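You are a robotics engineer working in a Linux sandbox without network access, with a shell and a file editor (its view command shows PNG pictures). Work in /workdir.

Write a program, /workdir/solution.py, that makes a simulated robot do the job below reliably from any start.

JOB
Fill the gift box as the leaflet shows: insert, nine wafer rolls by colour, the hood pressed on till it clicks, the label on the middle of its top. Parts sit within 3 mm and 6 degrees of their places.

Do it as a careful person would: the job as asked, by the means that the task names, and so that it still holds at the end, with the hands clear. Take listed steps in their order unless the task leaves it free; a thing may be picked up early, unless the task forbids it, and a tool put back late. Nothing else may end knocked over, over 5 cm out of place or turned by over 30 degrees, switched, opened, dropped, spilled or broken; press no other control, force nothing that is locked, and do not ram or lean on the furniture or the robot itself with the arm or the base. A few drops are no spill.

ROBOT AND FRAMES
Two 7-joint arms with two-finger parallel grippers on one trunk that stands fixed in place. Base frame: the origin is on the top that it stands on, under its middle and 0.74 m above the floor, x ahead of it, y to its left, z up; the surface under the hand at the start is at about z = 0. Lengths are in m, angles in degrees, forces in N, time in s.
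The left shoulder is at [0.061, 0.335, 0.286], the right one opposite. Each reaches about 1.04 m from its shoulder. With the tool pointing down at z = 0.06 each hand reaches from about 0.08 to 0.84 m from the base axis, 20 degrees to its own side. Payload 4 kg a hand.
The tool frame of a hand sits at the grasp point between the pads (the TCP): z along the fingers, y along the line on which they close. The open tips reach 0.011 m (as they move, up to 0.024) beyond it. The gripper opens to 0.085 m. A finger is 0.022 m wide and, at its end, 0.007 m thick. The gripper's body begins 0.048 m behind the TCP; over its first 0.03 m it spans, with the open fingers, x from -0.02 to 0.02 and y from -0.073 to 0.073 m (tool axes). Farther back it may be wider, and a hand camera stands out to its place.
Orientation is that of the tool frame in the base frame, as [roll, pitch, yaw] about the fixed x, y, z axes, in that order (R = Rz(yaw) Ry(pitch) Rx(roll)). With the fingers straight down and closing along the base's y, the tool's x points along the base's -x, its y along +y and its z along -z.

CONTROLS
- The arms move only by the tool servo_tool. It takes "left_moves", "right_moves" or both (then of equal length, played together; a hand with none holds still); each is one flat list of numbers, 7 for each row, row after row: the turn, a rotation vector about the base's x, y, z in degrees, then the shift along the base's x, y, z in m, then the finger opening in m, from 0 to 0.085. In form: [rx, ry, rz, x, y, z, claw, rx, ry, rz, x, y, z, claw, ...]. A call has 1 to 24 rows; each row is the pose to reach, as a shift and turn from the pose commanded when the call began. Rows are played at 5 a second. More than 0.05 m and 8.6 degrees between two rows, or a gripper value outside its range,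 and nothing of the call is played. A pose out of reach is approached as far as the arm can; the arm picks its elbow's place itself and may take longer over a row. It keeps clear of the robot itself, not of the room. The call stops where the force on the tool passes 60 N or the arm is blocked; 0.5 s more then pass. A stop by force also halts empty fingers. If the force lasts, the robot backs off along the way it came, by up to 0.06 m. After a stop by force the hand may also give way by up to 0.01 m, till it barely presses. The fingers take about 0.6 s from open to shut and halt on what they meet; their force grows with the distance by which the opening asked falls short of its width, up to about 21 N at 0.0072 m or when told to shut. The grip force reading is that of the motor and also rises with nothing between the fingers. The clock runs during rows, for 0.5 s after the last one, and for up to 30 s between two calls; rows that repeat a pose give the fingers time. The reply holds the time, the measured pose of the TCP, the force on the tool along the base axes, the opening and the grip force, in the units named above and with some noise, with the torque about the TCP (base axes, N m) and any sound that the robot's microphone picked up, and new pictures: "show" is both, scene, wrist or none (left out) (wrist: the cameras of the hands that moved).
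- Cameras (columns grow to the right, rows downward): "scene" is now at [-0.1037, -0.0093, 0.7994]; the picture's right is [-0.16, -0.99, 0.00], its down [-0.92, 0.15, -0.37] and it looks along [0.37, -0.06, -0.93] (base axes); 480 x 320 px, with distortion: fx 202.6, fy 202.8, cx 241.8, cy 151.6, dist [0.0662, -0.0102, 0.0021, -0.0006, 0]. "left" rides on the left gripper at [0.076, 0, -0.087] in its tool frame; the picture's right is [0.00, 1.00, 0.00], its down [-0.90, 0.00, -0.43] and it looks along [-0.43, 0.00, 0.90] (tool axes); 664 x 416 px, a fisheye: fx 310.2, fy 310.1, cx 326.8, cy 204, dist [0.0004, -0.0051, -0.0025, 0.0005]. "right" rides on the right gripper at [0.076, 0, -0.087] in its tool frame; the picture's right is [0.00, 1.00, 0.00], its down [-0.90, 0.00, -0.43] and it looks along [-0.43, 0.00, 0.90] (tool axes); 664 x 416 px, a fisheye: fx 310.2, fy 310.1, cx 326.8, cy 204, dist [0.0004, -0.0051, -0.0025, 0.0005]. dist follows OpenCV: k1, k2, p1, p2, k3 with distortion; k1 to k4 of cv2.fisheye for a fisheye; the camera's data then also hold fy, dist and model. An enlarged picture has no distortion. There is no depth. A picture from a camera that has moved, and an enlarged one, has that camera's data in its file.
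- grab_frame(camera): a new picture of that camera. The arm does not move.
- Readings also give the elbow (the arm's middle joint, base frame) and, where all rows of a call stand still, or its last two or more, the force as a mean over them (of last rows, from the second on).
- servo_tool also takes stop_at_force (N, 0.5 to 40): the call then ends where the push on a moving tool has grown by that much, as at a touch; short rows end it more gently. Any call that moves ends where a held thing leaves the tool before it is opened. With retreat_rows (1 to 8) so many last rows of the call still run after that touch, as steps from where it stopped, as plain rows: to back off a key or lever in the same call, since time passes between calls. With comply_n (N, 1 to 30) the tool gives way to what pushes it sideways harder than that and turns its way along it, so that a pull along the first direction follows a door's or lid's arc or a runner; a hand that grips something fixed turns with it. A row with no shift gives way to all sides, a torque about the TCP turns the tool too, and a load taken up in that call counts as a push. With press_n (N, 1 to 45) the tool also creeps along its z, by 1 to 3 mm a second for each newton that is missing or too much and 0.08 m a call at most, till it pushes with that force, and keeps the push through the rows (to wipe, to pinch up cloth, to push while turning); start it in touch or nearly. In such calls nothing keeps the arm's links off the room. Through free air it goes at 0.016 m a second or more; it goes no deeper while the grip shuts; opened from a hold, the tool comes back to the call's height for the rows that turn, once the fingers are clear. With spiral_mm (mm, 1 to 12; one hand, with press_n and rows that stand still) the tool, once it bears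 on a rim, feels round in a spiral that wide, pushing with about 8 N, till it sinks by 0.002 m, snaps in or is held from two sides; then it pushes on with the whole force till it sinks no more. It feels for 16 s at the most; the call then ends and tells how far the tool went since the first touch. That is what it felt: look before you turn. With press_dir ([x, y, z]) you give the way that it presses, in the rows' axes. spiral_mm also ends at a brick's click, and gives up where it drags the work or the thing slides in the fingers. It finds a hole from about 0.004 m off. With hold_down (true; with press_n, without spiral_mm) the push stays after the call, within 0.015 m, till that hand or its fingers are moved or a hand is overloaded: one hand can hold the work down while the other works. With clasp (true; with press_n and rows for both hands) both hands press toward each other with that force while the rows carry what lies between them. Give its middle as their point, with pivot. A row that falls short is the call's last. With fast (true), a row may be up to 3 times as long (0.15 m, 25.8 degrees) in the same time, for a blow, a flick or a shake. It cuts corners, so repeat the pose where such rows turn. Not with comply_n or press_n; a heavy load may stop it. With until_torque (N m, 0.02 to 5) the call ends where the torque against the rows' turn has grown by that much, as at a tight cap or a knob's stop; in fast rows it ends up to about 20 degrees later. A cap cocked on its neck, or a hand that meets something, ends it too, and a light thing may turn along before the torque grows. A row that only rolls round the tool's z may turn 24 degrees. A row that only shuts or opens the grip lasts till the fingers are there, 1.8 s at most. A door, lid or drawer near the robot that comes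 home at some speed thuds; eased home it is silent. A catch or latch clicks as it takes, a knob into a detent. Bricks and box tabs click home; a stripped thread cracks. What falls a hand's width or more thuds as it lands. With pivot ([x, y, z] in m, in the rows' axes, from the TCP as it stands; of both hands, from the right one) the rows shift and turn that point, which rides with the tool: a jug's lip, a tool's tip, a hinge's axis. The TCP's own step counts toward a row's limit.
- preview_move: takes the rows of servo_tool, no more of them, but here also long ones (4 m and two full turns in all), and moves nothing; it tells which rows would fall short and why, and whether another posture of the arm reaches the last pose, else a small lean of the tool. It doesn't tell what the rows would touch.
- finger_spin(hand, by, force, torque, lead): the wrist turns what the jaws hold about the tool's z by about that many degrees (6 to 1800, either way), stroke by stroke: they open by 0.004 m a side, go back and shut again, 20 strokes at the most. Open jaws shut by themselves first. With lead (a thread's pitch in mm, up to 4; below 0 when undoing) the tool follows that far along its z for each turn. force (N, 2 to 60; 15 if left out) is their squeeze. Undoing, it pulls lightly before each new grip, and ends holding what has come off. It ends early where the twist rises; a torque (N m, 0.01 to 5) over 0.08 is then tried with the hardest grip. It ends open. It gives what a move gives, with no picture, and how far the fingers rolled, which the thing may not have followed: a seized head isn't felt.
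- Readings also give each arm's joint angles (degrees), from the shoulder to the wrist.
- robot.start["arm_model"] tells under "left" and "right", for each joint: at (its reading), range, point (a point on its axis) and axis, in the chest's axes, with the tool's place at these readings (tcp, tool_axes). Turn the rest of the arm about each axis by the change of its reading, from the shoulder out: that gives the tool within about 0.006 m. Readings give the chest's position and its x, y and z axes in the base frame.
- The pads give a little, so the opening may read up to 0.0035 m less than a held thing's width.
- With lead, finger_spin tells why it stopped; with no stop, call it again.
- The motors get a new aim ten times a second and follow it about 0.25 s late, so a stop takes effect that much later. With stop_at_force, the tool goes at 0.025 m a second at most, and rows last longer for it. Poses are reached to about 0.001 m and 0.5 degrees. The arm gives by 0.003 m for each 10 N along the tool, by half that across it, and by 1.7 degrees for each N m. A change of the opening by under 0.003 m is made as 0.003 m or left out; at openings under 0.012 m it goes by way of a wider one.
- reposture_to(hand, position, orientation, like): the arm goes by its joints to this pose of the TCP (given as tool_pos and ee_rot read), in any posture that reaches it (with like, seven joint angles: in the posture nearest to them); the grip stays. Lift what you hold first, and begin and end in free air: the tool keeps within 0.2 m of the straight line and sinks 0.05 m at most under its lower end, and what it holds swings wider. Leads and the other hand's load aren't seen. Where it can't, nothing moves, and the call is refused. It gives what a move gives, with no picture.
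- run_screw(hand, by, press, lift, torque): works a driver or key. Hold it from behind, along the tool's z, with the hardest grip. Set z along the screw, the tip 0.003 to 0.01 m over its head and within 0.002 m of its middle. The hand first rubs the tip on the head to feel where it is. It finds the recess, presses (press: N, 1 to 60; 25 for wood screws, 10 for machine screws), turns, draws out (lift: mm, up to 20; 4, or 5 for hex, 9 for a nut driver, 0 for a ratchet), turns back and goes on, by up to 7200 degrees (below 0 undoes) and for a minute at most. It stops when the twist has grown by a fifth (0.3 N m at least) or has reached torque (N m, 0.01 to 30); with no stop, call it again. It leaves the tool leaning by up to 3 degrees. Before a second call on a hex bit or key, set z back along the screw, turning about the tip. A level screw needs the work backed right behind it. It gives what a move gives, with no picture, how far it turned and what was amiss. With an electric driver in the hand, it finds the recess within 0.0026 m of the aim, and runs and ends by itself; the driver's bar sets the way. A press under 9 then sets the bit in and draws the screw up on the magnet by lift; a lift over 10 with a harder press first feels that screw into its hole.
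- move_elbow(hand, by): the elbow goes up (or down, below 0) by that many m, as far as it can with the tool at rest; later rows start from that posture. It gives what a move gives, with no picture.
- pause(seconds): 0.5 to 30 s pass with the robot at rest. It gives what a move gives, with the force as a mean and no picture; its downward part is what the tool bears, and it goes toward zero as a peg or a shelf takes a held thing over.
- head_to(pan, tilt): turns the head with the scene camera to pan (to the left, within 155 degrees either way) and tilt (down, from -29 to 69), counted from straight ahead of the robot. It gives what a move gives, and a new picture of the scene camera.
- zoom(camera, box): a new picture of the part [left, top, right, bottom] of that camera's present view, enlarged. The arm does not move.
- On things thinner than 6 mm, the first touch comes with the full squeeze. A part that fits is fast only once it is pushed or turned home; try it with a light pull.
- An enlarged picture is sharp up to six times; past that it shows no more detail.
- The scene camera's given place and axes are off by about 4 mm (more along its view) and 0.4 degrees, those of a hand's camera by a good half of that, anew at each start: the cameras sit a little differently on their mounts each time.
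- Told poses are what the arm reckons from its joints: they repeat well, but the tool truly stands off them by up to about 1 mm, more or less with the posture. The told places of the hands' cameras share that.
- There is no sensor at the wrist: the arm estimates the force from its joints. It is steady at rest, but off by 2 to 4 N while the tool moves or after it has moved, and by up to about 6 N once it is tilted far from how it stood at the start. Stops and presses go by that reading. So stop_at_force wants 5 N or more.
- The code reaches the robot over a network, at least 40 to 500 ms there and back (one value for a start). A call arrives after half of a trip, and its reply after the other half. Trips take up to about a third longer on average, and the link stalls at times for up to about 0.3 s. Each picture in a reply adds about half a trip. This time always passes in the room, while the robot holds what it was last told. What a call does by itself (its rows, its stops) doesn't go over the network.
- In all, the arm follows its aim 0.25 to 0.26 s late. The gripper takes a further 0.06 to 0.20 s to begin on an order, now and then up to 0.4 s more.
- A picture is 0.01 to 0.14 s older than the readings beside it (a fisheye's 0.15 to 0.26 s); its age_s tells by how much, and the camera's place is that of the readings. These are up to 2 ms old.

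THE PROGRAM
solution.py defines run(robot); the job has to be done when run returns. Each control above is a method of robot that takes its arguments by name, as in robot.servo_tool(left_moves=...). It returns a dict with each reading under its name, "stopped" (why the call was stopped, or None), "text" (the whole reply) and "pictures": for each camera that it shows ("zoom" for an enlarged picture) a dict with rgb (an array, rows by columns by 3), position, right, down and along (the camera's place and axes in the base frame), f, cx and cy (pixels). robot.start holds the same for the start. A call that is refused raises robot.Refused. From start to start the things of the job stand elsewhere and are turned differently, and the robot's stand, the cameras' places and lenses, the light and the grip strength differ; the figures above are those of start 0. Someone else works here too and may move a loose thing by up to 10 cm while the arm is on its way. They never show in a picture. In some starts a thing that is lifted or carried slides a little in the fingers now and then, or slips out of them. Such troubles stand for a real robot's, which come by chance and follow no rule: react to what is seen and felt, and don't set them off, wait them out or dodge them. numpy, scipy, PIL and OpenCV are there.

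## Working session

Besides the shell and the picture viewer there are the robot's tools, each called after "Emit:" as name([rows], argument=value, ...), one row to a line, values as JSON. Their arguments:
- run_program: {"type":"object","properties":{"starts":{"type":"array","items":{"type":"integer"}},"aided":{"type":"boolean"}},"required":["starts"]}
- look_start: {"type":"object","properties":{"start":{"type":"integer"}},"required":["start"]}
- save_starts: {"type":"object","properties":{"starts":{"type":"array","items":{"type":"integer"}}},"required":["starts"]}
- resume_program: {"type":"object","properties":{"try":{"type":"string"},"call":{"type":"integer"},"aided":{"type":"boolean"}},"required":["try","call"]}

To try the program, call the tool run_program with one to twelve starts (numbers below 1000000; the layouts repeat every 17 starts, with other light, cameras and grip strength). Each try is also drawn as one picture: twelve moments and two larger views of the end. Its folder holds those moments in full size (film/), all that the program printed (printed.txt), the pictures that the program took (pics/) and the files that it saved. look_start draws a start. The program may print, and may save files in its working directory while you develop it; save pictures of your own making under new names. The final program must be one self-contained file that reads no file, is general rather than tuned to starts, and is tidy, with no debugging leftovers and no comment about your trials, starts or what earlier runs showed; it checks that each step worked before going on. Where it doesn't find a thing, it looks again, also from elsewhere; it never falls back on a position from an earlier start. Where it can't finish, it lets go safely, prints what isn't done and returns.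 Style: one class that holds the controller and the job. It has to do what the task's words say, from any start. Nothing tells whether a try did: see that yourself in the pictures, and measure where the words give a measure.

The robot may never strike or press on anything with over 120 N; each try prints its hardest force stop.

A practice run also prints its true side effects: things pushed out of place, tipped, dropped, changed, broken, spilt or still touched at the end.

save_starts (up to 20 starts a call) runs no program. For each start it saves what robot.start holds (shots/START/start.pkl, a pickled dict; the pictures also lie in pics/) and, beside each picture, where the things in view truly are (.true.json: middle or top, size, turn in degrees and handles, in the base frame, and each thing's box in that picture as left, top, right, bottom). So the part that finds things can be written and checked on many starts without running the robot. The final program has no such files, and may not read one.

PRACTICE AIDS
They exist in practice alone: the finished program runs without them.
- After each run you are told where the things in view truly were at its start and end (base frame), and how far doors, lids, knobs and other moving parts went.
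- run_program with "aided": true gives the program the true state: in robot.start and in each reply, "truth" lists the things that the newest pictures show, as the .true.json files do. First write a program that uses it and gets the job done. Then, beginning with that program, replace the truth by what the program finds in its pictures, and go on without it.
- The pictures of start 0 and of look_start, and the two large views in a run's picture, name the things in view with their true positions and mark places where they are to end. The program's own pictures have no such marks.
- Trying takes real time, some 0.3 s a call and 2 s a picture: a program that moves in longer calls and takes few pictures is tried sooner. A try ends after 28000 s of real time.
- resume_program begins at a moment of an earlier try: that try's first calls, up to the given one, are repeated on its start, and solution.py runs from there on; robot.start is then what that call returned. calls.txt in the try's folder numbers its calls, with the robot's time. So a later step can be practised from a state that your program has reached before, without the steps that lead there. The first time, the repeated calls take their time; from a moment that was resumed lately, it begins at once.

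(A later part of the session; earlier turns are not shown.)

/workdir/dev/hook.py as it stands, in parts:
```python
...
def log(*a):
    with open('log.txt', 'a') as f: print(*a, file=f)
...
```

```bash
cd /workdir; ls; ls dev | head -80; wc -l dev/parts/*
```

```text
dev
pics
runs
shots
solution.py
start0
b1.py
b2.py
b3.py
b5.py
b6.py
base.py
build.py
clean_053.py
clean_078.py
clean_087.py
col.py
core.py
dry.py
dry.sh
dry2.py
e1.py
e10.py
e11.py
e12.py
e13.py
e14.py
e15.py
e16.py
e17.py
e18.py
e2.py
e20.py
e21.py
e22.py
e3.py
e4.py
e5.py
e6.py
e7.py
e8.py
e9.py
ed.py
f1.py
g1.py
g2.py
g3.py
gm.py
gm2.py
gs.py
h1.py
h2.py
hook.py
l1.py
l2.py
lab.sh
lb.py
lg.sh
light.npy
light.py
light2.py
mont.py
off.py
p1.py
p2.py
p3.py
p4.py
p5.py
p6.py
p7.py
p8.py
p9.py
parts
parts_033
parts_v1
pl.py
r1.py
r2.py
r3.py
r4.py
rp.py
sim.py
sm.sh
t1.py
t2.py
t3.py
  169 dev/parts/a_head.py
  316 dev/parts/b_motion.py
  352 dev/parts/c_vision.py
  941 dev/parts/d_job.py
 1778 total
```

```bash
cd /workdir; grep -n "def " dev/parts/d_job.py; cat dev/dry.sh
```

```text
4:    def corners(self, name, pose, margin=0.0):
9:    def balls(self, name):
23:    def hole(self, index):
27:    def note(self, name, pose):
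35:    def survey(self):
78:    def perched(self, name):
82:    def around(self, name):
86:    def sure(self, name):
90:    def fit_insert(self, shot, pose, slack):
105:    def measure(self, hand, name, shot=None, wide=True):
132:    def measure_box(self, hand, shot):
147:    def view_from_above(self, hand, name, height=0.15, twists=(0, 60, -60, 120, -120)):
157:    def calibrate(self, hand):
174:    def take(self, hand, name, pose):
181:    def holds(self, hand):
188:    def fit_held(self, hand, shot):
205:    def held_pose(self, hand):
208:    def tool_for(self, hand, pose):
212:    def pick(self, hand, name, hold, width, squeeze):
240:    def release(self, hand, claw):
244:    def free_spot(self, hand):
259:    def put_down(self, hand):
272:    def hold_on(self, name, yaw, lean, offset):
278:    def seat(self, name, turn):
281:    def plan_part(self, name):
299:    def fetch_part(self, name):
314:    def see_part(self, hand):
327:    def aim_part(self, hand, turn):
329:        def view(side, askew):
343:    def feel(self, hand, *poses, step=0.0015):
349:    def lower_part(self, hand, turn):
359:    def place_insert(self):
383:    def place_hood(self):
399:    def stand_hood_up(self):
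404:        def stroke(yaw):
410:        def cost(hand, yaw):
434:    def hood_top(self, heading=0):
437:    def hover(self):
456:    def press_hood(self):
475:    def plan_roll(self, colour):
506:    def see_roll_top(self, hand, colour, place, reach):
517:    def roll_slide(self, hand):
523:    def grip_roll(self, hand):
543:    def fetch_roll(self, hand, colour, slot, yaw, hold):
563:    def place_roll(self, colour):
579:    def see_roll(self, hand, index):
589:    def sink_roll(self, hand, index, turn):
595:        def foot_at(height, slant=False):
614:    def place_rolls(self, colour):
623:    def label_hold(self, flip):
627:    def label_bent(self, block):
632:    def drawn_back(self, pose, by):
637:    def label_goal(self, heading, tilt):
644:    def over_label(self, pose):
648:    def laying_cost(self, hand, pose):
654:    def plan_laying(self, hand, inside):
674:    def slide_way(self, start, end):
678:    def slide_cost(self, hand, hold, spot):
690:    def peeling_cost(self, hand, flip, spot, rival):
703:    def plan_peeling(self):
734:    def slide_block(self, hand, way):
738:    def return_block(self, hand):
747:    def peel(self, hand, grasp):
761:    def fetch_label(self):
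793:    def find_label(self, hand, guess, reach, around=np.zeros((0, 3))):
804:    def see_label(self, presser, guess, reach):
810:    def label_offset(self, presser, hold):
818:    def aim_label(self, hand):
844:    def smooth_label(self, hand):
854:    def place_label(self):
868:    def press_label(self):
876:    def check_label(self):
883:    def unfold(self):
893:    def let_go(self, keep=()):
905:    def attempt(self, step, *arguments):
920:    def run(self):
940:def run(robot):
# dry.sh "args1" "args2": two rehearsal processes; prints only what is not plain OK
(timeout 3000 python dev/dry.py $1 > /tmp/a.txt 2>&1 & timeout 3000 python dev/dry.py $2 > /tmp/b.txt 2>&1; wait); cat /tmp/a.txt /tmp/b.txt | grep -vE "OK +[0-9]+s/" | sed 's/Trouble: //g' | cut -c1-260; echo "plain OK: $(cat /tmp/a.txt /tmp/b.txt | grep -cE 'OK +[0-9]+s/') of $(cat /tmp/a.txt /tmp/b.txt | wc -l)"
```

```bash
cd /workdir; sed -n 475,622p dev/parts/d_job.py
```

```text
    def plan_roll(self, colour):
        """Choose a roll of this colour, a hole for it, the hand, and the hand's poses on the roll."""
        best = (500, None)
        slot = next((slot for slot, kind in enumerate(self.stock) if kind == colour), None)
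        if slot is None:
            raise RuntimeError(f'no {colour} roll is left in the rack')
        top = frame(carry(self.at['rack'], (*SLOTS[slot], ROLL_TOP)))
        holes = [index for index in FILLING[colour] if index not in self.filled]
        for hand, lean in product(('right', 'left'), (0, 8, -8, 14, 20, 25, 30)):
            cost = abs(lean) + 60 * (hand == 'left')
            if cost > best[0]:
                continue
            rival = self.parked(OTHER[hand])
            hold = self.pinch(frame((0.005 * np.tan(np.radians(lean)), 0, -0.014 + 0.0001 * abs(lean))), 0, lean, 0)
            picks = [(self.effort(hand, top @ frame(yaw=yaw) @ hold, 0.03, ('stock',), rival), yaw)
                     for yaw in range(0, 360, 15)]
            for index, turn in product(holes, (90, -90)):
                inward = turn * HOLES[index][1] > 0
                goal = self.hole(index) @ frame((0, 0, 0.058), turn)
                total = cost + self.effort(hand, goal @ hold, 0.02, ('filling',), rival) + inward * (6 + abs(lean))
                if total < best[0]:
                    wrist = self.posture(hand, goal @ hold, 0.02, ('filling',), rival)[1][6]
                    for effort, yaw in picks:
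                        if total + effort < best[0]:
                            swing = min(abs(q[6] - wrist) for q in self.inverse(hand, top @ frame(yaw=yaw) @ hold))
                            if total + effort + 0.02 * swing < best[0]:
                                best = (total + effort + 0.02 * swing, (hand, slot, yaw, hold, index, turn))
        if best[1] is None:
            raise RuntimeError(f'no hand can bring a {colour} roll to its hole')
        return best[1]

    def see_roll_top(self, hand, colour, place, reach):
        """The pose of the top of a standing roll near a place."""
        shot = self.look(hand, place + np.array(list(product((-0.03, 0.03), (-0.03, 0.03), (0,)))))
        top, score = self.search([shot], colour, frame(place), reach, [0])
        ahead = self.tool(hand)[:3, 0] * (1, 1, 0)
        guesses = [shifted(top, by * ahead) for by in (0, -0.002, 0.002, -0.0035)]
        top, share = self.best_fit(shot, 'roll top', guesses, (0.003, 0.003, 0, 0, 0, 0), 0.0015)
        if score + share < 0.8 or self.colour_under(shot, top[:3, 3]) != colour:
            raise RuntimeError(f'the {colour} roll does not stand where it should')
        return top

    def roll_slide(self, hand):
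        """How far the held roll has slid up in the fingers, as it does when it can't follow the hand."""
        top, slides = frame(self.held_pose(hand)[:3, 3]), np.arange(-20, 12.1, 0.5) * 0.001
        shot = self.look(hand, carry(top, self.balls(self.held[hand].name)[:4, :3]))
        return slides[self.scan(shot, 'roll top', np.array([raised(top, slide) for slide in slides])).argmax()]

    def grip_roll(self, hand):
        """Shut the fingers on a roll, again and again till they bear on it with about a newton.

        The jaws come to rest a little differently each time. Where they halt a millimetre short of the opening
        asked, they squeeze with their full force, so less is asked only of jaws that were seen to have room.
        """
        claw = ROLL_GRIP
        for again in range(6):
            if again:
                self.grip(hand, 0.03)
            self.grip(hand, claw)
            force = np.mean([self.call('pause', seconds=0.5)[hand + '_finger_force'] for _ in range(4)])
            gap = self.reading[hand + '_finger_gap']
            if force > 0.65:
                return
            if force < 0.22:
                claw -= 0.0004
            elif gap > ROLL_GRIP + 0.00015:
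                claw = float(np.clip(gap - 0.0008, ROLL_GRIP - 0.0004, ROLL_GRIP))

    def fetch_roll(self, hand, colour, slot, yaw, hold):
        """Draw a roll out of the rack, and see that it follows the hand."""
        top = frame(carry(self.at['rack'], (*SLOTS[slot], ROLL_TOP)), yaw)
        self.park(OTHER[hand])
        self.go(hand, raised(top @ hold, 0.04), 0.03)
        for _ in range(2):
            top = self.see_roll_top(hand, colour, top[:3, 3], 0.014) @ frame(yaw=yaw)
            self.glide(hand, raised(top @ hold, 0.025), top @ hold, step=0.01)
            self.grip_roll(hand)
            self.take(hand, colour, top)
            self.move(hand, raised(top @ hold, 0.016), step=0.008)
            if self.roll_slide(hand) > -0.008:
                self.stock[slot] = None
                return self.glide(hand, raised(top @ hold, 0.035), step=0.01, rest=0)
            self.release(hand, 0.03)
            self.glide(hand, raised(top @ hold, 0.04), step=0.01)
        alike = [turn for turn in range(0, 360, 15) if abs(turn % 180 - 90) > 30]
        self.shunned += [(hand, top @ frame(yaw=turn) @ hold) for turn in alike]
        raise RuntimeError(f'the {colour} roll does not come out of the rack')

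    def place_roll(self, colour):
        """Bring one roll from the rack into a hole for its colour, and see that it stands there."""
        if not any(self.held.values()):
            hand, slot, yaw, hold, index, turn = self.plan_roll(colour)
            self.errand = hand, index, turn
            self.fetch_roll(hand, colour, slot, yaw, hold)
        hand, index, turn = self.errand
        self.sink_roll(hand, index, turn)
        self.release(hand, 0.021)
        for _ in range(2):
            self.glide(hand, raised(self.tool(hand), 0.045), step=0.015)
            with suppress(RuntimeError):
                self.see_roll_top(hand, colour, raised(self.hole(index), ROLL_SHOWS)[:3, 3], 0.005)
                return self.filled.add(index)
        raise RuntimeError(f'the {colour} roll does not stand in its hole')

    def see_roll(self, hand, index):
        """Measure the held roll and the box in one picture. Returns whether the box has stayed."""
        colour, pose = self.held[hand].name, self.held_pose(hand)
        shot = self.look(hand, np.r_[carry(self.hole(index), list(product((-0.05, 0.05), (-0.03, 0.03), (0,)))),
                                     carry(pose, list(product((-0.012, 0.012), (0,), (0.005,))))])
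        if not self.fit_held(hand, shot):
            raise RuntimeError('the roll is not in the hand as it should be')
        self.hide(shot, moved(self.held_pose(hand), self.balls(colour)))
        return self.measure_box(hand, shot)

    def sink_roll(self, hand, index, turn):
        """Bring the held roll into its hole.

        A picture tells well on which line of sight the roll's foot lies but not how far along it, so the
        foot passes the hole's mouth along that line.
        """
        def foot_at(height, slant=False):
            upright = self.tool_for(hand, self.hole(index) @ frame((0, 0, ROLL_LENGTH), turn))
            sight = self.hole(index)[:3, 3] - (upright @ self.mount[hand] @ self.trim[hand])[:3, 3]
            return shifted(upright, height * sight / sight[2]) if slant else raised(upright, height)

        for _ in range(4):
            self.go(hand, self.aloft(hand, foot_at(0), self.claw[hand]))
            if not self.see_roll(hand, index):
                continue
            self.glide(hand, foot_at(0.075), foot_at(0.015), step=0.02)
            if not self.see_roll(hand, index):
                continue
            self.glide(hand, foot_at(0.005, True), step=0.006)
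            stopped = self.move(hand, foot_at(-0.002, True), foot_at(-0.008), step=0.0015, stop_at_force=6)
            if not stopped and abs(self.roll_slide(hand)) < 0.004:
                self.move(hand, foot_at(ROLL_SHOWS - ROLL_LENGTH + 0.004), step=0.003, stop_at_force=6)
                return
        raise RuntimeError('the roll does not go into its hole')

    def place_rolls(self, colour):
        if not any(self.held.values()):
            self.view_from_above('right', 'rack', 0.19)
            self.measure('right', 'rack')
        while set(FILLING[colour]) - self.filled:
            self.place_roll(colour)

    # ------------------------------------------------------------------ label
```

```bash
cd /workdir; sed -n 734,941p dev/parts/d_job.py
```

```text
    def slide_block(self, hand, way):
        """Slide the held block along a way, and set it on the table."""
        self.glide(hand, *[self.tool_for(hand, pose) for pose in way + [raised(way[-1], -0.004)]], step=0.012)

    def return_block(self, hand):
        """Slide the held block back to where it first stood, and leave it."""
        home, now = self.homes['block'], self.held_pose(hand)
        self.park(OTHER[hand])
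        self.slide_block(hand, self.slide_way(home, frame(now[:3, 3] * (1, 1, 0), yaw_of(now)))[::-1])
        self.at['block'] = home
        self.release(hand, OPEN)
        self.rise(hand)

    def peel(self, hand, grasp):
        """Rock the pinched label till it comes off its liner, which a straight pull does not achieve.

        While it sticks, each tilt pries the fingers apart. It is kept lifted, so that it can't stick again.
        """
        for angle, side in product((6, 8, 11, 14, 17, 20, 24, 30), (1, -1, 1, -1)):
            rocked = raised(grasp, 0.0022 + 0.00015 * angle) @ frame(yaw=side * angle)
            if self.move(hand, rocked, rest=3):
                break
            self.aim[hand] = rocked[:3, 3]
            if self.reading[hand + '_finger_gap'] < 0.0009:
                return self.glide(hand, raised(rocked, 0.004), raised(grasp, 0.016), step=0.004)
        raise RuntimeError('the label does not come off')

    def fetch_label(self):
        """Peel the label off while the other hand holds its block. Returns the hand that has the label."""
        holder = min(HANDS, key=lambda hand: apart(self.tool(hand), self.at['block'])[0])
        self.view_from_above(holder, 'block')
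        self.measure(holder, 'block')
        for _ in range(5):
            holder, hold, spot, flip, back = self.plan_peeling()
            if self.pick(holder, 'block', hold, SIZE['block'][0], 0.008):
                break
        else:
            raise RuntimeError('the block does not stay in its place')
        hand, pinch = OTHER[holder], self.label_hold(flip)
        self.slide_block(holder, self.slide_way(self.held_pose(holder), spot))
        self.go(hand, self.aloft(hand, self.drawn_back(self.label_bent(spot) @ pinch, back), 0.016), 0.016)
        label = self.find_label(hand, spot @ frame(LABEL_ON_BLOCK), 0.012)[0]
        grasp = self.label_bent(label @ inv(frame(LABEL_ON_BLOCK))) @ pinch
        self.glide(hand, self.drawn_back(grasp, back), self.drawn_back(grasp, 0.03), step=0.015)
        try:
            if self.move(hand, grasp, step=0.005, stop_at_force=10):
                raise RuntimeError('the fingers met something on the way to the label')
            self.grip(hand, 0)
            self.peel(hand, grasp)
        except RuntimeError:
            self.move(hand, self.tool(hand), claw=0.012, rest=4)
            self.move(hand, self.drawn_back(grasp, back), step=0.005)
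            raise
        self.take(hand, 'label', raised(self.tool(hand) @ inv(pinch), -LABEL_DROOP))
        self.held[hand].home, self.peeled = self.label_bent(self.homes['block']), True
        self.glide(hand, raised(self.drawn_back(grasp, back), 0.02), step=0.01, rest=0)
        self.return_block(holder)
        return hand

    def find_label(self, hand, guess, reach, around=np.zeros((0, 3))):
        """Measure the label in the plane of a pose near it. The picture also takes in these points."""
        other = OTHER[hand]
        shot = self.look(hand, np.r_[around, carry(guess, self.balls('label')[:, :3] * 2)])
        self.hide(shot, moved(self.tool(other), self.hand_balls(self.claw[other]) + (0, 0, 0, 0.003)))
        pose, score = self.search([shot], 'label', guess, reach, [0])
        pose, share = self.best_fit(shot, 'label', [pose, guess], (0.002, 0.002, 0, 0, 0, 0), 0.0025)
        if max(score, 0.1) + share < 0.75:
            raise RuntimeError('the label is not where it should be')
        return pose, shot

    def see_label(self, presser, guess, reach):
        """Measure the label near a pose, and the box, in one picture. Also tells whether the box has stayed."""
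        pose, shot = self.find_label(presser, guess, reach, self.corners('base', self.at['base'], 0.01))
        self.hide_solid(shot, carry(pose, self.balls('label')[:, :3] * 1.25))
        return pose, self.measure_box(presser, shot)

    def label_offset(self, presser, hold):
        """How far the laid label is off the middle of the hood; seen from higher up if glare hides it."""
        for height, reach in ((0.065, 0.012), (0.13, 0.03)):
            self.glide(presser, raised(self.hood_top() @ hold, height), step=0.02)
            with suppress(RuntimeError):
                return apart(self.see_label(presser, self.hood_top(), reach)[0], self.hood_top())[0]
        raise RuntimeError('the label is not on the hood')

    def aim_label(self, hand):
        """Hold the label just over the hood. Returns its heading, and the other hand's pose that pins it.

        The two arms' readings differ a little, so the label is steered by what the pinning hand sees.
        """
        presser = OTHER[hand]
        for _ in range(4):
            self.park(presser)
            plan = self.plan_laying(hand, self.held[hand].inside)[1]
            if plan is None:
                raise RuntimeError('the hands cannot meet over the hood')
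            heading, tilt, pin = plan
            self.go(hand, self.aloft(hand, self.tool_for(hand, self.label_goal(heading, tilt)), 0))
            self.go(presser, raised(self.hood_top(heading) @ pin, 0.12), 0)
            for reach, height in ((0.015, 0.004 + 0.0005 * (tilt - LABEL_TILT)), (0.005, 0)):
                label, stayed = self.see_label(presser, self.held_pose(hand), reach)
                self.take(hand, 'label', label)
                goal = self.tool_for(hand, self.label_goal(heading, tilt))
                if not stayed or self.laying_cost(hand, goal) > 400:
                    break
                self.glide(hand, raised(goal, height), step=0.008)
                self.glide(presser, raised(self.hood_top(heading) @ pin, 0.06), step=0.02)
            else:
                return heading, pin
        raise RuntimeError('the box does not stay in its place')

    def smooth_label(self, hand):
        """Draw the fingers out from under the pinned label, and press its loose part down with them."""
        laid = self.tool(hand)
        clear = self.drawn_back(laid, 0.04)
        self.move(hand, raised(laid, 0.003), claw=0.007, rest=3)
        self.move(hand, raised(self.drawn_back(laid, 0.014), 0.003), step=0.002, rest=0)
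        self.move(hand, raised(clear, 0.007), self.over_label(clear), self.over_label(laid), step=0.005)
        self.move(hand, raised(laid, 0.008), raised(laid, -0.002), step=0.002, stop_at_force=5)
        self.move(hand, raised(laid, 0.008), raised(clear, 0.008), step=0.005, rest=0)

    def place_label(self):
        """Lay the label on the hood: its glue holds it to the lower finger, so the other hand pins it down."""
        hand = next((hand for hand in HANDS if self.held[hand]), None) or self.fetch_label()
        presser = OTHER[hand]
        heading, pin = self.aim_label(hand)
        self.glide(presser, raised(self.hood_top(heading) @ pin, 0.008), step=0.01)
        self.move(presser, rest=9, press_n=10, hold_down=True, press_dir=[0, 0, -1])
        self.smooth_label(hand)
        self.move(presser, raised(self.tool(presser), 0.035), step=0.005)
        self.grip(hand, 0)
        if self.label_offset(presser, frame(yaw=heading) @ pin) > 0.012:
            raise RuntimeError('the label has stayed on the finger')
        self.release(hand, 0.007)

    def press_label(self):
        """Press the label down all over."""
        hand, hold = self.hover()
        for spot in ((0, 0, 0), *arc((0, 0, 0), 0.014, 0, 270, 4)[0]):
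            self.glide(hand, raised(self.hood_top() @ frame(spot) @ hold, 0.003), step=0.01)
            self.move(hand, rest=8, press_n=10, press_dir=[0, 0, -1])
            self.move(hand, raised(self.tool(hand), 0.015), step=0.005, rest=1)

    def check_label(self):
        off = self.label_offset(*self.hover())
        if off > 0.003:
            raise RuntimeError(f'the label lies {off * 1000:.1f} mm off the middle of the hood')

    # ------------------------------------------------------------------ the job

    def unfold(self):
        """Lift both hands and bring the elbows up."""
        for hand in HANDS:
            pose = self.tool(hand)
            out = pose[:2, 3] - self.arm[hand].shoulder[:2]
            pose[:3, 3] = *(pose[:2, 3] - out * max(0, 1 - 0.4 / norm(out))), 0.38
            self.move(hand, raised(self.tool(hand), max(0, 0.33 - self.tool(hand)[2, 3])), pose, rest=0)
            if abs(self.joints(hand)[2]) > 20:
                self.call('move_elbow', hand=hand, by=0.25)

    def let_go(self, keep=()):
        """Put down what the hands still hold, but for the things to keep, and lift them clear."""
        names = {hand: self.held[hand].name if self.holds(hand) else None for hand in HANDS}
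        for hand in sorted(HANDS, key=lambda hand: names[hand] == 'block'):
            if names[hand] == 'block':
                self.return_block(hand)
            elif names[hand] not in (None, *keep):
                self.put_down(hand)
            elif not names[hand] and (self.held[hand] or self.claw[hand] < 0.02):
                self.release(hand, min(self.claw[hand] + 0.012, OPEN))
            self.rise(hand)

    def attempt(self, step, *arguments):
        """Do a step, beginning with a look around if the last one went wrong. Returns whether it is done."""
        try:
            if self.unsure:
                self.let_go(keep=('label', *FILLING))
                self.survey()
            if 'fallen hood' in self.at:
                self.stand_hood_up()
            step(*arguments)
            self.unsure = False
        except (RuntimeError, self.robot.Refused) as trouble:
            print(f'Trouble: {trouble}.')
            self.unsure = True
        return not self.unsure

    def run(self):
        """Do the steps in the leaflet's order, clear the hands, and tell what isn't done."""
        steps = {'left camera': (self.calibrate, 'left'), 'right camera': (self.calibrate, 'right'),
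                 'insert': (self.place_insert,),
                 **{colour + ' rolls': (self.place_rolls, colour) for colour in FILLING},
                 'hood': (self.place_hood,), 'pressing the hood': (self.press_hood,),
                 'label': (self.place_label,), 'pressing the label': (self.press_label,),
                 'label on the middle': (self.check_label,)}
        failed = []
        self.unfold()
        while (undone := [name for name in steps if name not in self.done]) and failed.count(undone[0]) < 5:
            (self.done if self.attempt(*steps[undone[0]]) else failed).append(undone[0])
        with suppress(RuntimeError, self.robot.Refused):
            self.let_go()
        for hand in HANDS:
            with suppress(RuntimeError, self.robot.Refused):
                self.park(hand)
        print('Not done: ' + ', '.join(undone) if undone else 'The gift box is filled, shut and labelled.')


def run(robot):
    GiftBox(robot).run()
```

```bash
cd /workdir; cat dev/dry.py; cat dev/sim.py | head -120
```

```text
"""kinematic rehearsal of the whole job with perfect sight:  dry.py layouts... [J=jitter seed] """
exec(open('dev/sim.py').read())
import os
class Dry(GiftBox):
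    def call(s, control, **k):
        if control=='reposture_to':
            h=k['hand']; s.t+=abs(s.joints(h)-k['like']).max()/20+1; setq(s,h,np.array(k['like'])); s.true[h]=s.tool(h)
        elif control=='servo_tool':
            h='left' if 'left_moves' in k else 'right'; rows=np.reshape(k[h+'_moves'],(-1,7)); start=s.tool(h); s.t+=.2*len(rows)+.7
            for r in rows:
                p=twist([0,0,0,*np.radians(r[:3])])@start; p[:3,3]=start[:3,3]+r[3:6]
                if k.get('press_n',0)>15: s.clicked=True; continue
                qs=s.inverse(h,p)
                if not qs: s.notes.add('noIK %s %s'%(h,s.where())); continue
                q=min(qs,key=lambda q:abs(q-s.joints(h)).sum())
                if abs(q-s.joints(h)).max()>60: s.notes.add('jump %s %s'%(h,s.where()))
                setq(s,h,q); s.reading[h+'_tool_pos']=list(p[:3,3]); s.reading[h+'_ee_rot']=list(Rotation.from_matrix(p[:3,:3]).as_euler('xyz',degrees=True))
                names=list(s.obstacles())+['rival']; gp=s.gaps(h,q,r[6],('table','base','insert','hood','block','stock','filling','rack'))
                if gp.min()<-.001:
                    key='%s %s %s'%(h[0],names[gp.argmin()],s.where()); s.hits[key]=min(s.hits.get(key,0),round(gp.min()*1000))
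            s.reading[h+'_finger_gap']=rows[-1][6]
        return dict(stopped=None,text='',pictures={'scene':None})
    def where(s):
        f=sys._getframe(); out=[]
        while f: out.append(f.f_code.co_name); f=f.f_back
        return [n for n in out if n not in('where','call','move','glide','grip','go','rise','feel')][0]
    def unfold(s): parked(s); s.aim={h:s.tool(h)[:3,3] for h in HANDS}
    def look(s,*a): return None
    def hide(s,*a): pass
    hide_solid=hide
    def survey(s):
        for h in HANDS: s.park(h)
        if not s.at: s.at=dict(s.world); s.stock=['pink','pink','green','pink','chocolate','green','pink','chocolate','green']
    def measure(s,*a,**k): pass
    def measure_box(s,*a): return True
    def fit(s,shots,name,pose,*a): return pose,1.
    def fit_insert(s,shot,pose,*a): return pose,1.
    def fit_held(s,*a): return True
    def holds(s,h): return bool(s.held[h])
    def roll_slide(s,*a): return 0
    def see_roll_top(s,h,c,place,r): return frame(place)
    def smooth_label(s,h): s.load[h]=np.zeros((0,4)); GiftBox.smooth_label(s,h)
    def find_label(s,h,guess,*a): return guess,None
def jitter(g,W,seed):
    """someone moves one loose thing by up to 10 cm to a free place"""
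    rng=np.random.default_rng(seed); name=rng.choice(['insert','hood','base','block'] if 'N' not in os.environ else [os.environ['N']]); g.at=dict(W)
    for _ in range(500):
        a=rng.uniform(0,6.28); d=rng.uniform(.04,.1); p=frame(W[name][:3,3]+(d*np.cos(a),d*np.sin(a),0),yaw_of(W[name])+rng.uniform(-15,15))
        b=moved(p,g.balls(name))
        if p[0,3]>.14 and min(clearance(b,*box) for n,box in g.obstacles().items() if n not in(name,'table'))>.015: W[name]=p; break
    g.at={}; return '%s %s'%(name,np.round(W[name][:2,3]*1000))
if __name__=='__main__':
  import io, contextlib
  for a in sys.argv[1:]:
    i,_,seed=a.partition(':'); i=int(i); g0=layout(i); g=Dry(g0.robot); g.world=g0.at; g.t=0; g.notes=set(); g.hits={}; g.true={}; t=time.time()
    tag=jitter(g,g.world,int(seed)*17+i) if seed else ''
    out=io.StringIO()
    with contextlib.redirect_stdout(out): g.run()
    L=out.getvalue().splitlines(); print(a,tag,'OK' if 'filled' in L[-1] else 'FAIL '+L[-1][10:30],sorted(set(L[:-1])) or '',g.notes or '',g.hits or '','%ds/%ds'%(g.t,time.time()-t),flush=True)
"""offline planner harness"""
import pickle, json, glob, time, sys
exec(open('dev/core.py').read())
np.set_printoptions(precision=3, suppress=True, linewidth=190)
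NAMES={'gift box base':'base','holed insert':'insert','clear hood':'hood','roll rack':'rack','label block':'block','leaflet':'leaflet'}
class R:
    class Refused(Exception): pass
def layout(i):
    r=R(); r.start=pickle.load(open('shots/%d/start.pkl'%i,'rb')); g=GiftBox(r)
    for f in glob.glob('shots/%d/pics/*.true.json'%i):
        T=json.load(open(f)); T=T['things'] if isinstance(T,dict) else T
        for t in T:
            if t['name'] in NAMES: g.at[NAMES[t['name']]]=frame([*t['centre'][:2],0],t['yaw'])
    g.stock=['pink','pink','green','pink','chocolate','green','pink','chocolate','green']
    return g
def setq(g,hand,q):
    T=g.forward(hand,q)[1]; g.reading[hand+'_joint angles']=list(q); g.reading[hand+'_tool_pos']=list(T[:3,3]); g.reading[hand+'_ee_rot']=list(Rotation.from_matrix(T[:3,:3]).as_euler('xyz',degrees=True))
def parked(g):
    for h in HANDS: setq(g,h,g.inverse(h,frame(PARK[h][0],PARK[h][1])@DOWN)[0])
def lean_of(hold): return -round(np.degrees(np.arctan2(hold[2,0],-hold[2,2])))
```

```bash
cd /workdir; sed -n 1,140p dev/parts/b_motion.py | grep -n "" | sed -n 1,5p >/dev/null; grep -n "def move" -A48 dev/parts/b_motion.py | cut -c1-150; grep -n "def glide" -A14 dev/parts/b_motion.py | cut -c1-150; grep -n "def grip" -A8 dev/parts/b_motion.py
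```

```text
188:    def move(self, hand, *poses, claw=None, step=0.035, rest=2, **options):
189-        """Take the tool through poses in straight lines. Returns why it stopped short, or None."""
190-        self.claw[hand] = self.claw[hand] if claw is None else claw
191-        path = [self.commanded(hand)]
192-        for pose in poses:
193-            distance, angle = apart(path[-1], pose)
194-            count = int(max(distance / step, angle / 7)) + 1
195-            path += [blend(path[-1], pose, (i + 1) / count) for i in range(count)]
196-        path += [path[-1]] * rest
197-        for first in range(0, len(path) - 1, 24):
198-            start, rows = path[first], []
199-            for pose in path[first + 1:first + 25]:
200-                rows += [*Rotation.from_matrix(pose[:3, :3] @ start[:3, :3].T).as_rotvec(degrees=True),
201-                         *(pose[:3, 3] - start[:3, 3]), self.claw[hand]]
202-            reply = self.call('servo_tool', **{hand + '_moves': [float(v) for v in rows]}, **options)
203-            if reply['stopped']:
204-                break
205-        astray = reply['stopped'] or 'press_n' in options or apart(path[-1], self.tool(hand))[0] > 0.0012
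206-        self.aim[hand] = (self.tool(hand) if astray else path[-1])[:3, 3]
207-        return reply['stopped']
208-
209-    def glide(self, hand, *poses, **options):
210-        """A move through free air, which has to arrive."""
211-        stopped = self.move(hand, *poses, **options)
212-        if stopped or (poses and apart(self.tool(hand), poses[-1])[0] > 0.006):
213-            raise RuntimeError(f'the {hand} hand did not get through: {stopped or "out of reach"}')
214-
215-    def grip(self, hand, claw):
216-        return self.move(hand, claw=claw, rest=5)
217-
218-    def rise(self, hand):
219-        high = self.aloft(hand, self.tool(hand), self.claw[hand])
220-        if apart(high, self.tool(hand))[0] > 0.004:
221-            self.glide(hand, high, step=0.025, rest=0)
222-
223-    def swing(self, hand, pose, joints, splits=2):
224-        """Go by the joints to a pose: in halves if the robot refuses the whole way, and at last by the servo."""
225-        angles = Rotation.from_matrix(pose[:3, :3]).as_euler('xyz', degrees=True)
226-        try:
227-            reply = self.call('reposture_to', hand=hand, position=pose[:3, 3].tolist(),
228-                              orientation=angles.tolist(), like=joints.tolist())
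229-        except self.robot.Refused:
230-            if not splits:
231-                way = np.linspace(self.joints(hand), joints, 6)[1:-1]
232-                return self.glide(hand, *[self.forward(hand, stage)[1] for stage in way], pose)
233-            halfway = (self.joints(hand) + joints) / 2
234-            self.swing(hand, self.forward(hand, halfway)[1], halfway, splits - 1)
235-            return self.swing(hand, pose, joints, splits - 1)
236-        self.aim[hand] = (self.tool(hand) if reply['stopped'] else pose)[:3, 3]
209:    def glide(self, hand, *poses, **options):
210-        """A move through free air, which has to arrive."""
211-        stopped = self.move(hand, *poses, **options)
212-        if stopped or (poses and apart(self.tool(hand), poses[-1])[0] > 0.006):
213-            raise RuntimeError(f'the {hand} hand did not get through: {stopped or "out of reach"}')
214-
215-    def grip(self, hand, claw):
216-        return self.move(hand, claw=claw, rest=5)
217-
218-    def rise(self, hand):
219-        high = self.aloft(hand, self.tool(hand), self.claw[hand])
220-        if apart(high, self.tool(hand))[0] > 0.004:
221-            self.glide(hand, high, step=0.025, rest=0)
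222-
223-    def swing(self, hand, pose, joints, splits=2):
215:    def grip(self, hand, claw):
216-        return self.move(hand, claw=claw, rest=5)
217-
218-    def rise(self, hand):
219-        high = self.aloft(hand, self.tool(hand), self.claw[hand])
220-        if apart(high, self.tool(hand))[0] > 0.004:
221-            self.glide(hand, high, step=0.025, rest=0)
222-
223-    def swing(self, hand, pose, joints, splits=2):
```

```bash
cd /workdir; ls runs | tail -40 | tr '\n' ' '; echo; ls runs/087_start2031; sed -n 1,3p runs/087_start2031/calls.txt | cut -c1-300; grep -n "" runs/097_start2031/log.txt | sed -n 1,3p | cut -c1-250
```

```text
087_start2029 087_start2030 087_start2031 087_start2032 087_start2033 087_start2034 087_start2035 088_start2034 089_start2034 090_start2034 091_start2034 092_start10 092_start2034 092_start50 092_start56 092_start57 092_start67 093_start2034 093_start50 093_start56 093_start57 094_start50 094_start57 094_start62 094_start7 095_start50 095_start57 095_start7 096_start298 096_start57 096_start61 096_start65 097_start2026 097_start2031 097_start2035 098_start2026 098_start2035 098_start48 098_start57 098_start63 
calls.txt
film
film.png
pics
printed.txt
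solution.py
1 2.2 s servo_tool
2 3.1 s move_elbow
3 5.0 s servo_tool
1:  #1 2s ser l [401.9, 122.5, 380.1] [-180.0, 0.0, -180.0] F [-0.5, -0.8, -0.6] g 85.3 0.0   
2:       err [-0.0 0.1 0.1|0.0 0.0 0.0]
3:  #2 3s mov l [401.8, 122.5, 380.2] [-180.0, 0.0, -180.0] F [-1.1, -0.5, -1.1] g 85.3 0.0 [12, 13, -24, 79, 5, 88, 143]  ['left hand out of reach, approached as far as the arm can: row 1']
```

```bash
cd /workdir; cat > /tmp/pl.py <<'E'
import re,glob,sys
for f in sorted(glob.glob('runs/*/log.txt')):
    if int(f.split('/')[1][:3])<42: continue
    L=[l for l in open(f) if re.match(r'\s*#\d+',l)]
    rows=[]
    for l in L:
        m=re.match(r'\s*#(\d+) \d+s (\w+) (\w) \[(.*?)\] \[(.*?)\] F \[(.*?)\] g ([\d.\-]+) ([\d.\-]+)',l)
        if m: rows.append((int(m[1]),m[2],m[3],[float(v) for v in m[4].split(',')],[float(v) for v in m[5].split(',')],[float(v) for v in m[6].split(',')],float(m[7]),float(m[8])))
    # the pinch: gap<3, force>8, z in 15..70
    for i,r in enumerate(rows):
        if r[6]<3 and r[7]>8 and r[3][2]<70 and i and rows[i-1][6]>10 and rows[i-1][2]==r[2]:
            out=[]
            for q in rows[i:i+14]:
                if q[2]!=r[2]: break
                out.append('%.1f/%.1f/%.0f'%(q[3][2]-r[3][2],q[6],q[5][2]-r[5][2]))
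                if q[3][2]-r[3][2]>17.5: break
            print(f.split('/')[1],'G%.0f'%r[7],' '.join(out)); break
E
python /tmp/pl.py | cut -c1-200 | tail -60
```

```text
042_start32 G16 0.0/0.5/0 2.7/1.5/-4 2.5/1.5/-3 3.7/0.5/1 16.0/0.5/-3 19.9/0.5/0
042_start33 G17 0.0/0.3/0 1.7/1.7/-1 2.2/0.3/-2 12.4/0.3/-9 24.3/0.3/0
042_start34 G27 0.0/0.3/0 2.4/1.0/-4 3.7/0.3/-5 13.2/0.3/-10 24.5/0.3/-3
042_start35 G31 0.0/0.5/0 3.7/0.5/0 16.6/0.5/1 20.4/0.5/0
042_start37 G30 0.0/0.3/0 3.0/0.3/2 16.0/0.3/1 19.7/0.3/0
042_start38 G24 0.0/0.5/0 1.8/1.6/-1 1.7/1.6/-2 1.8/1.3/-2 1.7/1.6/-4 2.0/1.6/-2 2.0/2.1/-2 2.6/0.5/-2 12.9/0.5/-9 22.4/0.5/2
042_start39 G24 0.0/0.3/0 2.1/1.5/-4 3.2/0.3/1 16.0/0.3/0 20.1/0.3/0
042_start40 G20 0.0/0.3/0 2.8/1.5/-5 3.2/1.5/-6 3.7/0.3/-1 16.1/0.3/0 20.3/0.3/-2
048_start1008 G28 0.0/0.3/0 1.3/1.5/-2 1.7/0.3/-1 12.0/0.3/-9 22.6/0.3/-0
048_start1015 G27 0.0/0.3/0 1.7/1.5/-3 1.8/1.2/-2 2.1/1.2/-2 1.6/1.2/-3 2.0/1.5/-5 2.4/0.3/-4 11.8/0.3/-10 23.2/0.3/-2
048_start1026 G26 0.0/0.3/0 1.9/1.4/-4 2.1/1.4/-5 1.6/1.4/-4 1.8/1.4/-5 1.7/1.7/-5 2.9/0.3/-3 12.0/0.3/-11 24.7/0.3/-2
048_start1031 G33 0.0/0.4/0 1.3/0.4/-3 11.5/0.4/-10 23.1/0.4/-0
048_start1032 G24 0.0/0.4/0 1.9/1.5/-4 2.4/1.5/-5 2.2/1.5/-7 2.6/1.5/-6 2.4/1.9/-5 2.4/1.9/-6 3.6/0.4/-0 16.9/0.4/0 20.4/0.4/-2
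048_start1044 G30 0.0/0.3/0 3.5/0.3/-1 15.8/0.3/-0 20.5/0.3/1
048_start1063 G21 0.0/0.4/0 0.9/1.6/-3 1.1/1.2/-4 1.3/0.4/-5 11.7/0.4/-11 23.0/0.4/-2
048_start1075 G28 0.0/0.3/0 3.3/0.3/1 16.3/0.3/1 20.1/0.3/2
048_start1082 G27 0.0/0.3/0 1.9/1.4/-3 1.5/0.3/-3 12.0/0.3/-9 23.2/0.3/-1
048_start1094 G19 0.0/0.3/0 2.2/1.5/-3 2.3/1.2/-4 1.8/0.3/-2 12.4/0.3/-8 23.9/0.3/0
048_start1097 G27 0.0/0.4/0 3.3/0.4/1 16.5/0.4/-1 20.8/0.4/1
048_start36 G26 0.0/0.5/0 2.1/1.5/-1 2.8/0.5/2 16.6/0.5/-0 19.8/0.5/0
050_start1008 G28 0.0/0.3/0 2.2/1.5/-7 2.9/0.3/-3 15.2/0.3/-8 20.5/0.3/-3
050_start1032 G24 0.0/0.4/0 2.0/1.5/-3 3.3/0.4/-0 16.5/0.4/-2 20.2/0.4/-0
050_start1044 G30 0.0/0.3/0 3.2/0.3/1 16.4/0.3/0 20.1/0.3/1
050_start1094 G19 0.0/0.3/0 1.3/1.5/-2 2.1/1.5/-3 2.0/1.2/-4 2.2/1.5/-5 2.2/2.0/-3 2.1/2.0/-3 2.2/1.5/-4 2.5/2.0/-5 2.4/2.7/-4 2.7/2.7/-6 2.3/2.7/-3 2.6/2.7/-5 2.6/3.2/-6
050_start1097 G27 0.0/0.4/0 2.0/1.5/-5 2.5/1.1/-7 2.1/1.5/-6 2.5/1.5/-7 2.3/2.0/-4 3.7/0.4/-2 15.6/0.4/-2 20.5/0.4/-0
050_start37 G30 0.0/0.3/0 3.3/0.3/-1 16.3/0.3/-2 20.1/0.3/-2
050_start41 G19 0.0/0.5/0 2.6/1.6/-5 3.9/0.5/-2 16.6/0.5/-1 20.3/0.5/-2
050_start42 G31 0.0/0.3/0 3.5/0.3/1 16.0/0.3/1 19.8/0.3/1
050_start44 G35 0.0/0.4/0 3.4/0.4/-2 16.2/0.4/-2 20.1/0.4/-2
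050_start45 G36 0.0/0.4/0 3.0/0.4/1 15.8/0.4/0 20.6/0.4/0
050_start46 G36 0.0/0.3/0 4.0/0.3/-2 17.1/0.3/-2 20.4/0.3/-0
050_start47 G25 0.0/0.3/0 1.7/1.5/-2 2.2/1.2/-3 1.4/0.3/-3 11.8/0.3/-10 24.1/0.3/0
051_start37 G30 0.0/0.3/0 2.8/0.3/-2 15.5/0.3/-2 19.3/0.3/-2
051_start48 G34 0.0/0.3/0 3.3/0.3/-1 16.1/0.3/-2 19.6/0.3/-3
051_start49 G30 0.0/0.4/0 3.2/0.4/-3 16.0/0.4/0 20.0/0.4/-0
051_start50 G32 0.0/0.4/0 1.5/1.2/-3 2.1/0.4/-2 11.6/0.4/-9 23.3/0.4/1
051_start51 G25 0.0/0.3/0 1.7/1.1/-3 2.1/1.1/-4 0.9/0.3/-2 10.7/0.3/-12 24.9/0.3/-0
051_start52 G17 0.0/0.4/0 1.4/1.6/-5 1.9/1.6/-3 2.6/0.4/1 16.1/0.4/-1 20.0/0.4/0
051_start53 G16 0.0/0.4/0 2.4/1.6/-4 3.2/0.4/0 16.6/0.4/-0 20.7/0.4/-1
051_start54 G38 0.0/0.4/0 3.6/0.4/0 16.8/0.4/0 20.2/0.4/-0
051_start55 G24 0.0/0.4/0 1.4/1.4/-3 1.3/0.4/-4 10.9/0.4/-10 24.6/0.4/-1
051_start56 G30 0.0/0.4/0 2.2/1.1/-3 2.1/0.4/-4 11.8/0.4/-10 24.2/0.4/1
051_start57 G14 0.0/0.4/0 2.3/1.5/-4 2.5/2.1/-6 3.2/0.4/-1 16.1/0.4/-1 19.6/0.4/-1
051_start58 G34 0.0/0.4/0 2.9/0.4/-1 16.5/0.4/1 19.8/0.4/-3
052_start54 G38 0.0/0.4/0 3.1/0.4/-2 15.5/0.4/-0 19.8/0.4/-1
052_start59 G29 0.0/0.5/0 1.0/1.6/-2 0.8/0.5/-2 10.3/0.5/-11 24.3/0.5/2
052_start61 G16 0.0/0.4/0 2.0/1.5/-5 2.9/1.5/-6 3.1/0.4/-2 14.8/0.4/-6 20.9/0.4/-1
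052_start62 G18 0.0/0.4/0 1.7/1.4/-5 1.7/1.1/-4 1.2/1.1/-3 1.8/1.1/-4 1.5/1.4/-3 2.2/1.4/-5 1.9/1.4/-4 1.7/1.4/-4 1.9/2.5/-4 2.4/2.5/-5 2.0/2.9/-5 2.5/2.9/-6 2.1/3.2/-4
052_start63 G15 0.0/0.4/0 1.7/2.1/-8 2.1/1.7/-5 2.2/2.1/-6 2.0/1.7/-6 2.1/2.3/-6 2.2/2.3/-6 2.2/2.3/-5 2.3/2.1/-6 2.7/3.2/-5 2.8/3.2/-2 3.5/0.4/2 15.7/0.4/0 20.0/0.4/-1
052_start64 G30 0.0/0.4/0 1.3/1.1/-1 0.5/0.4/-2 10.9/0.4/-9 22.9/0.4/0
052_start65 G16 0.0/0.3/0 0.9/1.5/-3 1.1/1.2/-2 0.7/1.5/-1 1.0/1.5/-4 1.1/1.5/-2 1.4/2.1/-4 0.9/2.1/-2 1.0/2.1/-4 1.1/2.4/-4 1.6/2.7/-6 1.0/2.7/-4 1.4/2.7/-4 1.1/3.3/-5
052_start66 G26 0.0/0.3/0 1.3/1.6/-2 1.3/1.1/-1 1.0/0.3/-2 10.2/0.3/-10 24.0/0.3/2
052_start67 G34 0.0/0.4/0 1.9/1.2/-2 1.7/0.4/-3 11.4/0.4/-7 23.8/0.4/1
052_start68 G37 0.0/0.4/0 2.1/1.2/-2 2.0/0.4/-4 12.5/0.4/-10 24.1/0.4/1
052_start69 G33 0.0/0.3/0 2.9/0.3/-1 15.4/0.3/0 19.6/0.3/-1
052_start70 G22 0.0/0.4/0 2.2/1.6/-7 2.5/1.6/-5 3.1/0.4/-2 15.7/0.4/-1 20.2/0.4/-1
054_start2003 G24 0.0/0.3/0 2.7/1.5/-6 2.5/1.5/-4 3.0/0.3/0 16.7/0.3/-2 19.5/0.3/-1
054_start2005 G20 0.0/0.3/0 1.1/1.6/-3 1.2/1.3/-4 0.9/1.3/-3 1.2/1.6/-5 1.2/1.9/-3 1.3/1.9/-5 1.1/1.9/-4 1.2/1.9/-5 1.5/2.9/-4 1.4/2.6/-5 1.5/2.6/-5 1.5/2.6/-5 1.4/3.5/-5
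097_start2031 G33 0.0/0.3/0 1.5/1.7/-2 1.6/0.3/-5 10.9/0.3/-10 25.7/0.3/-2
097_start2035 G37 0.0/0.3/0 1.1/1.4/-4 1.8/0.3/-5 11.9/0.3/-12 23.3/0.3/-2
```

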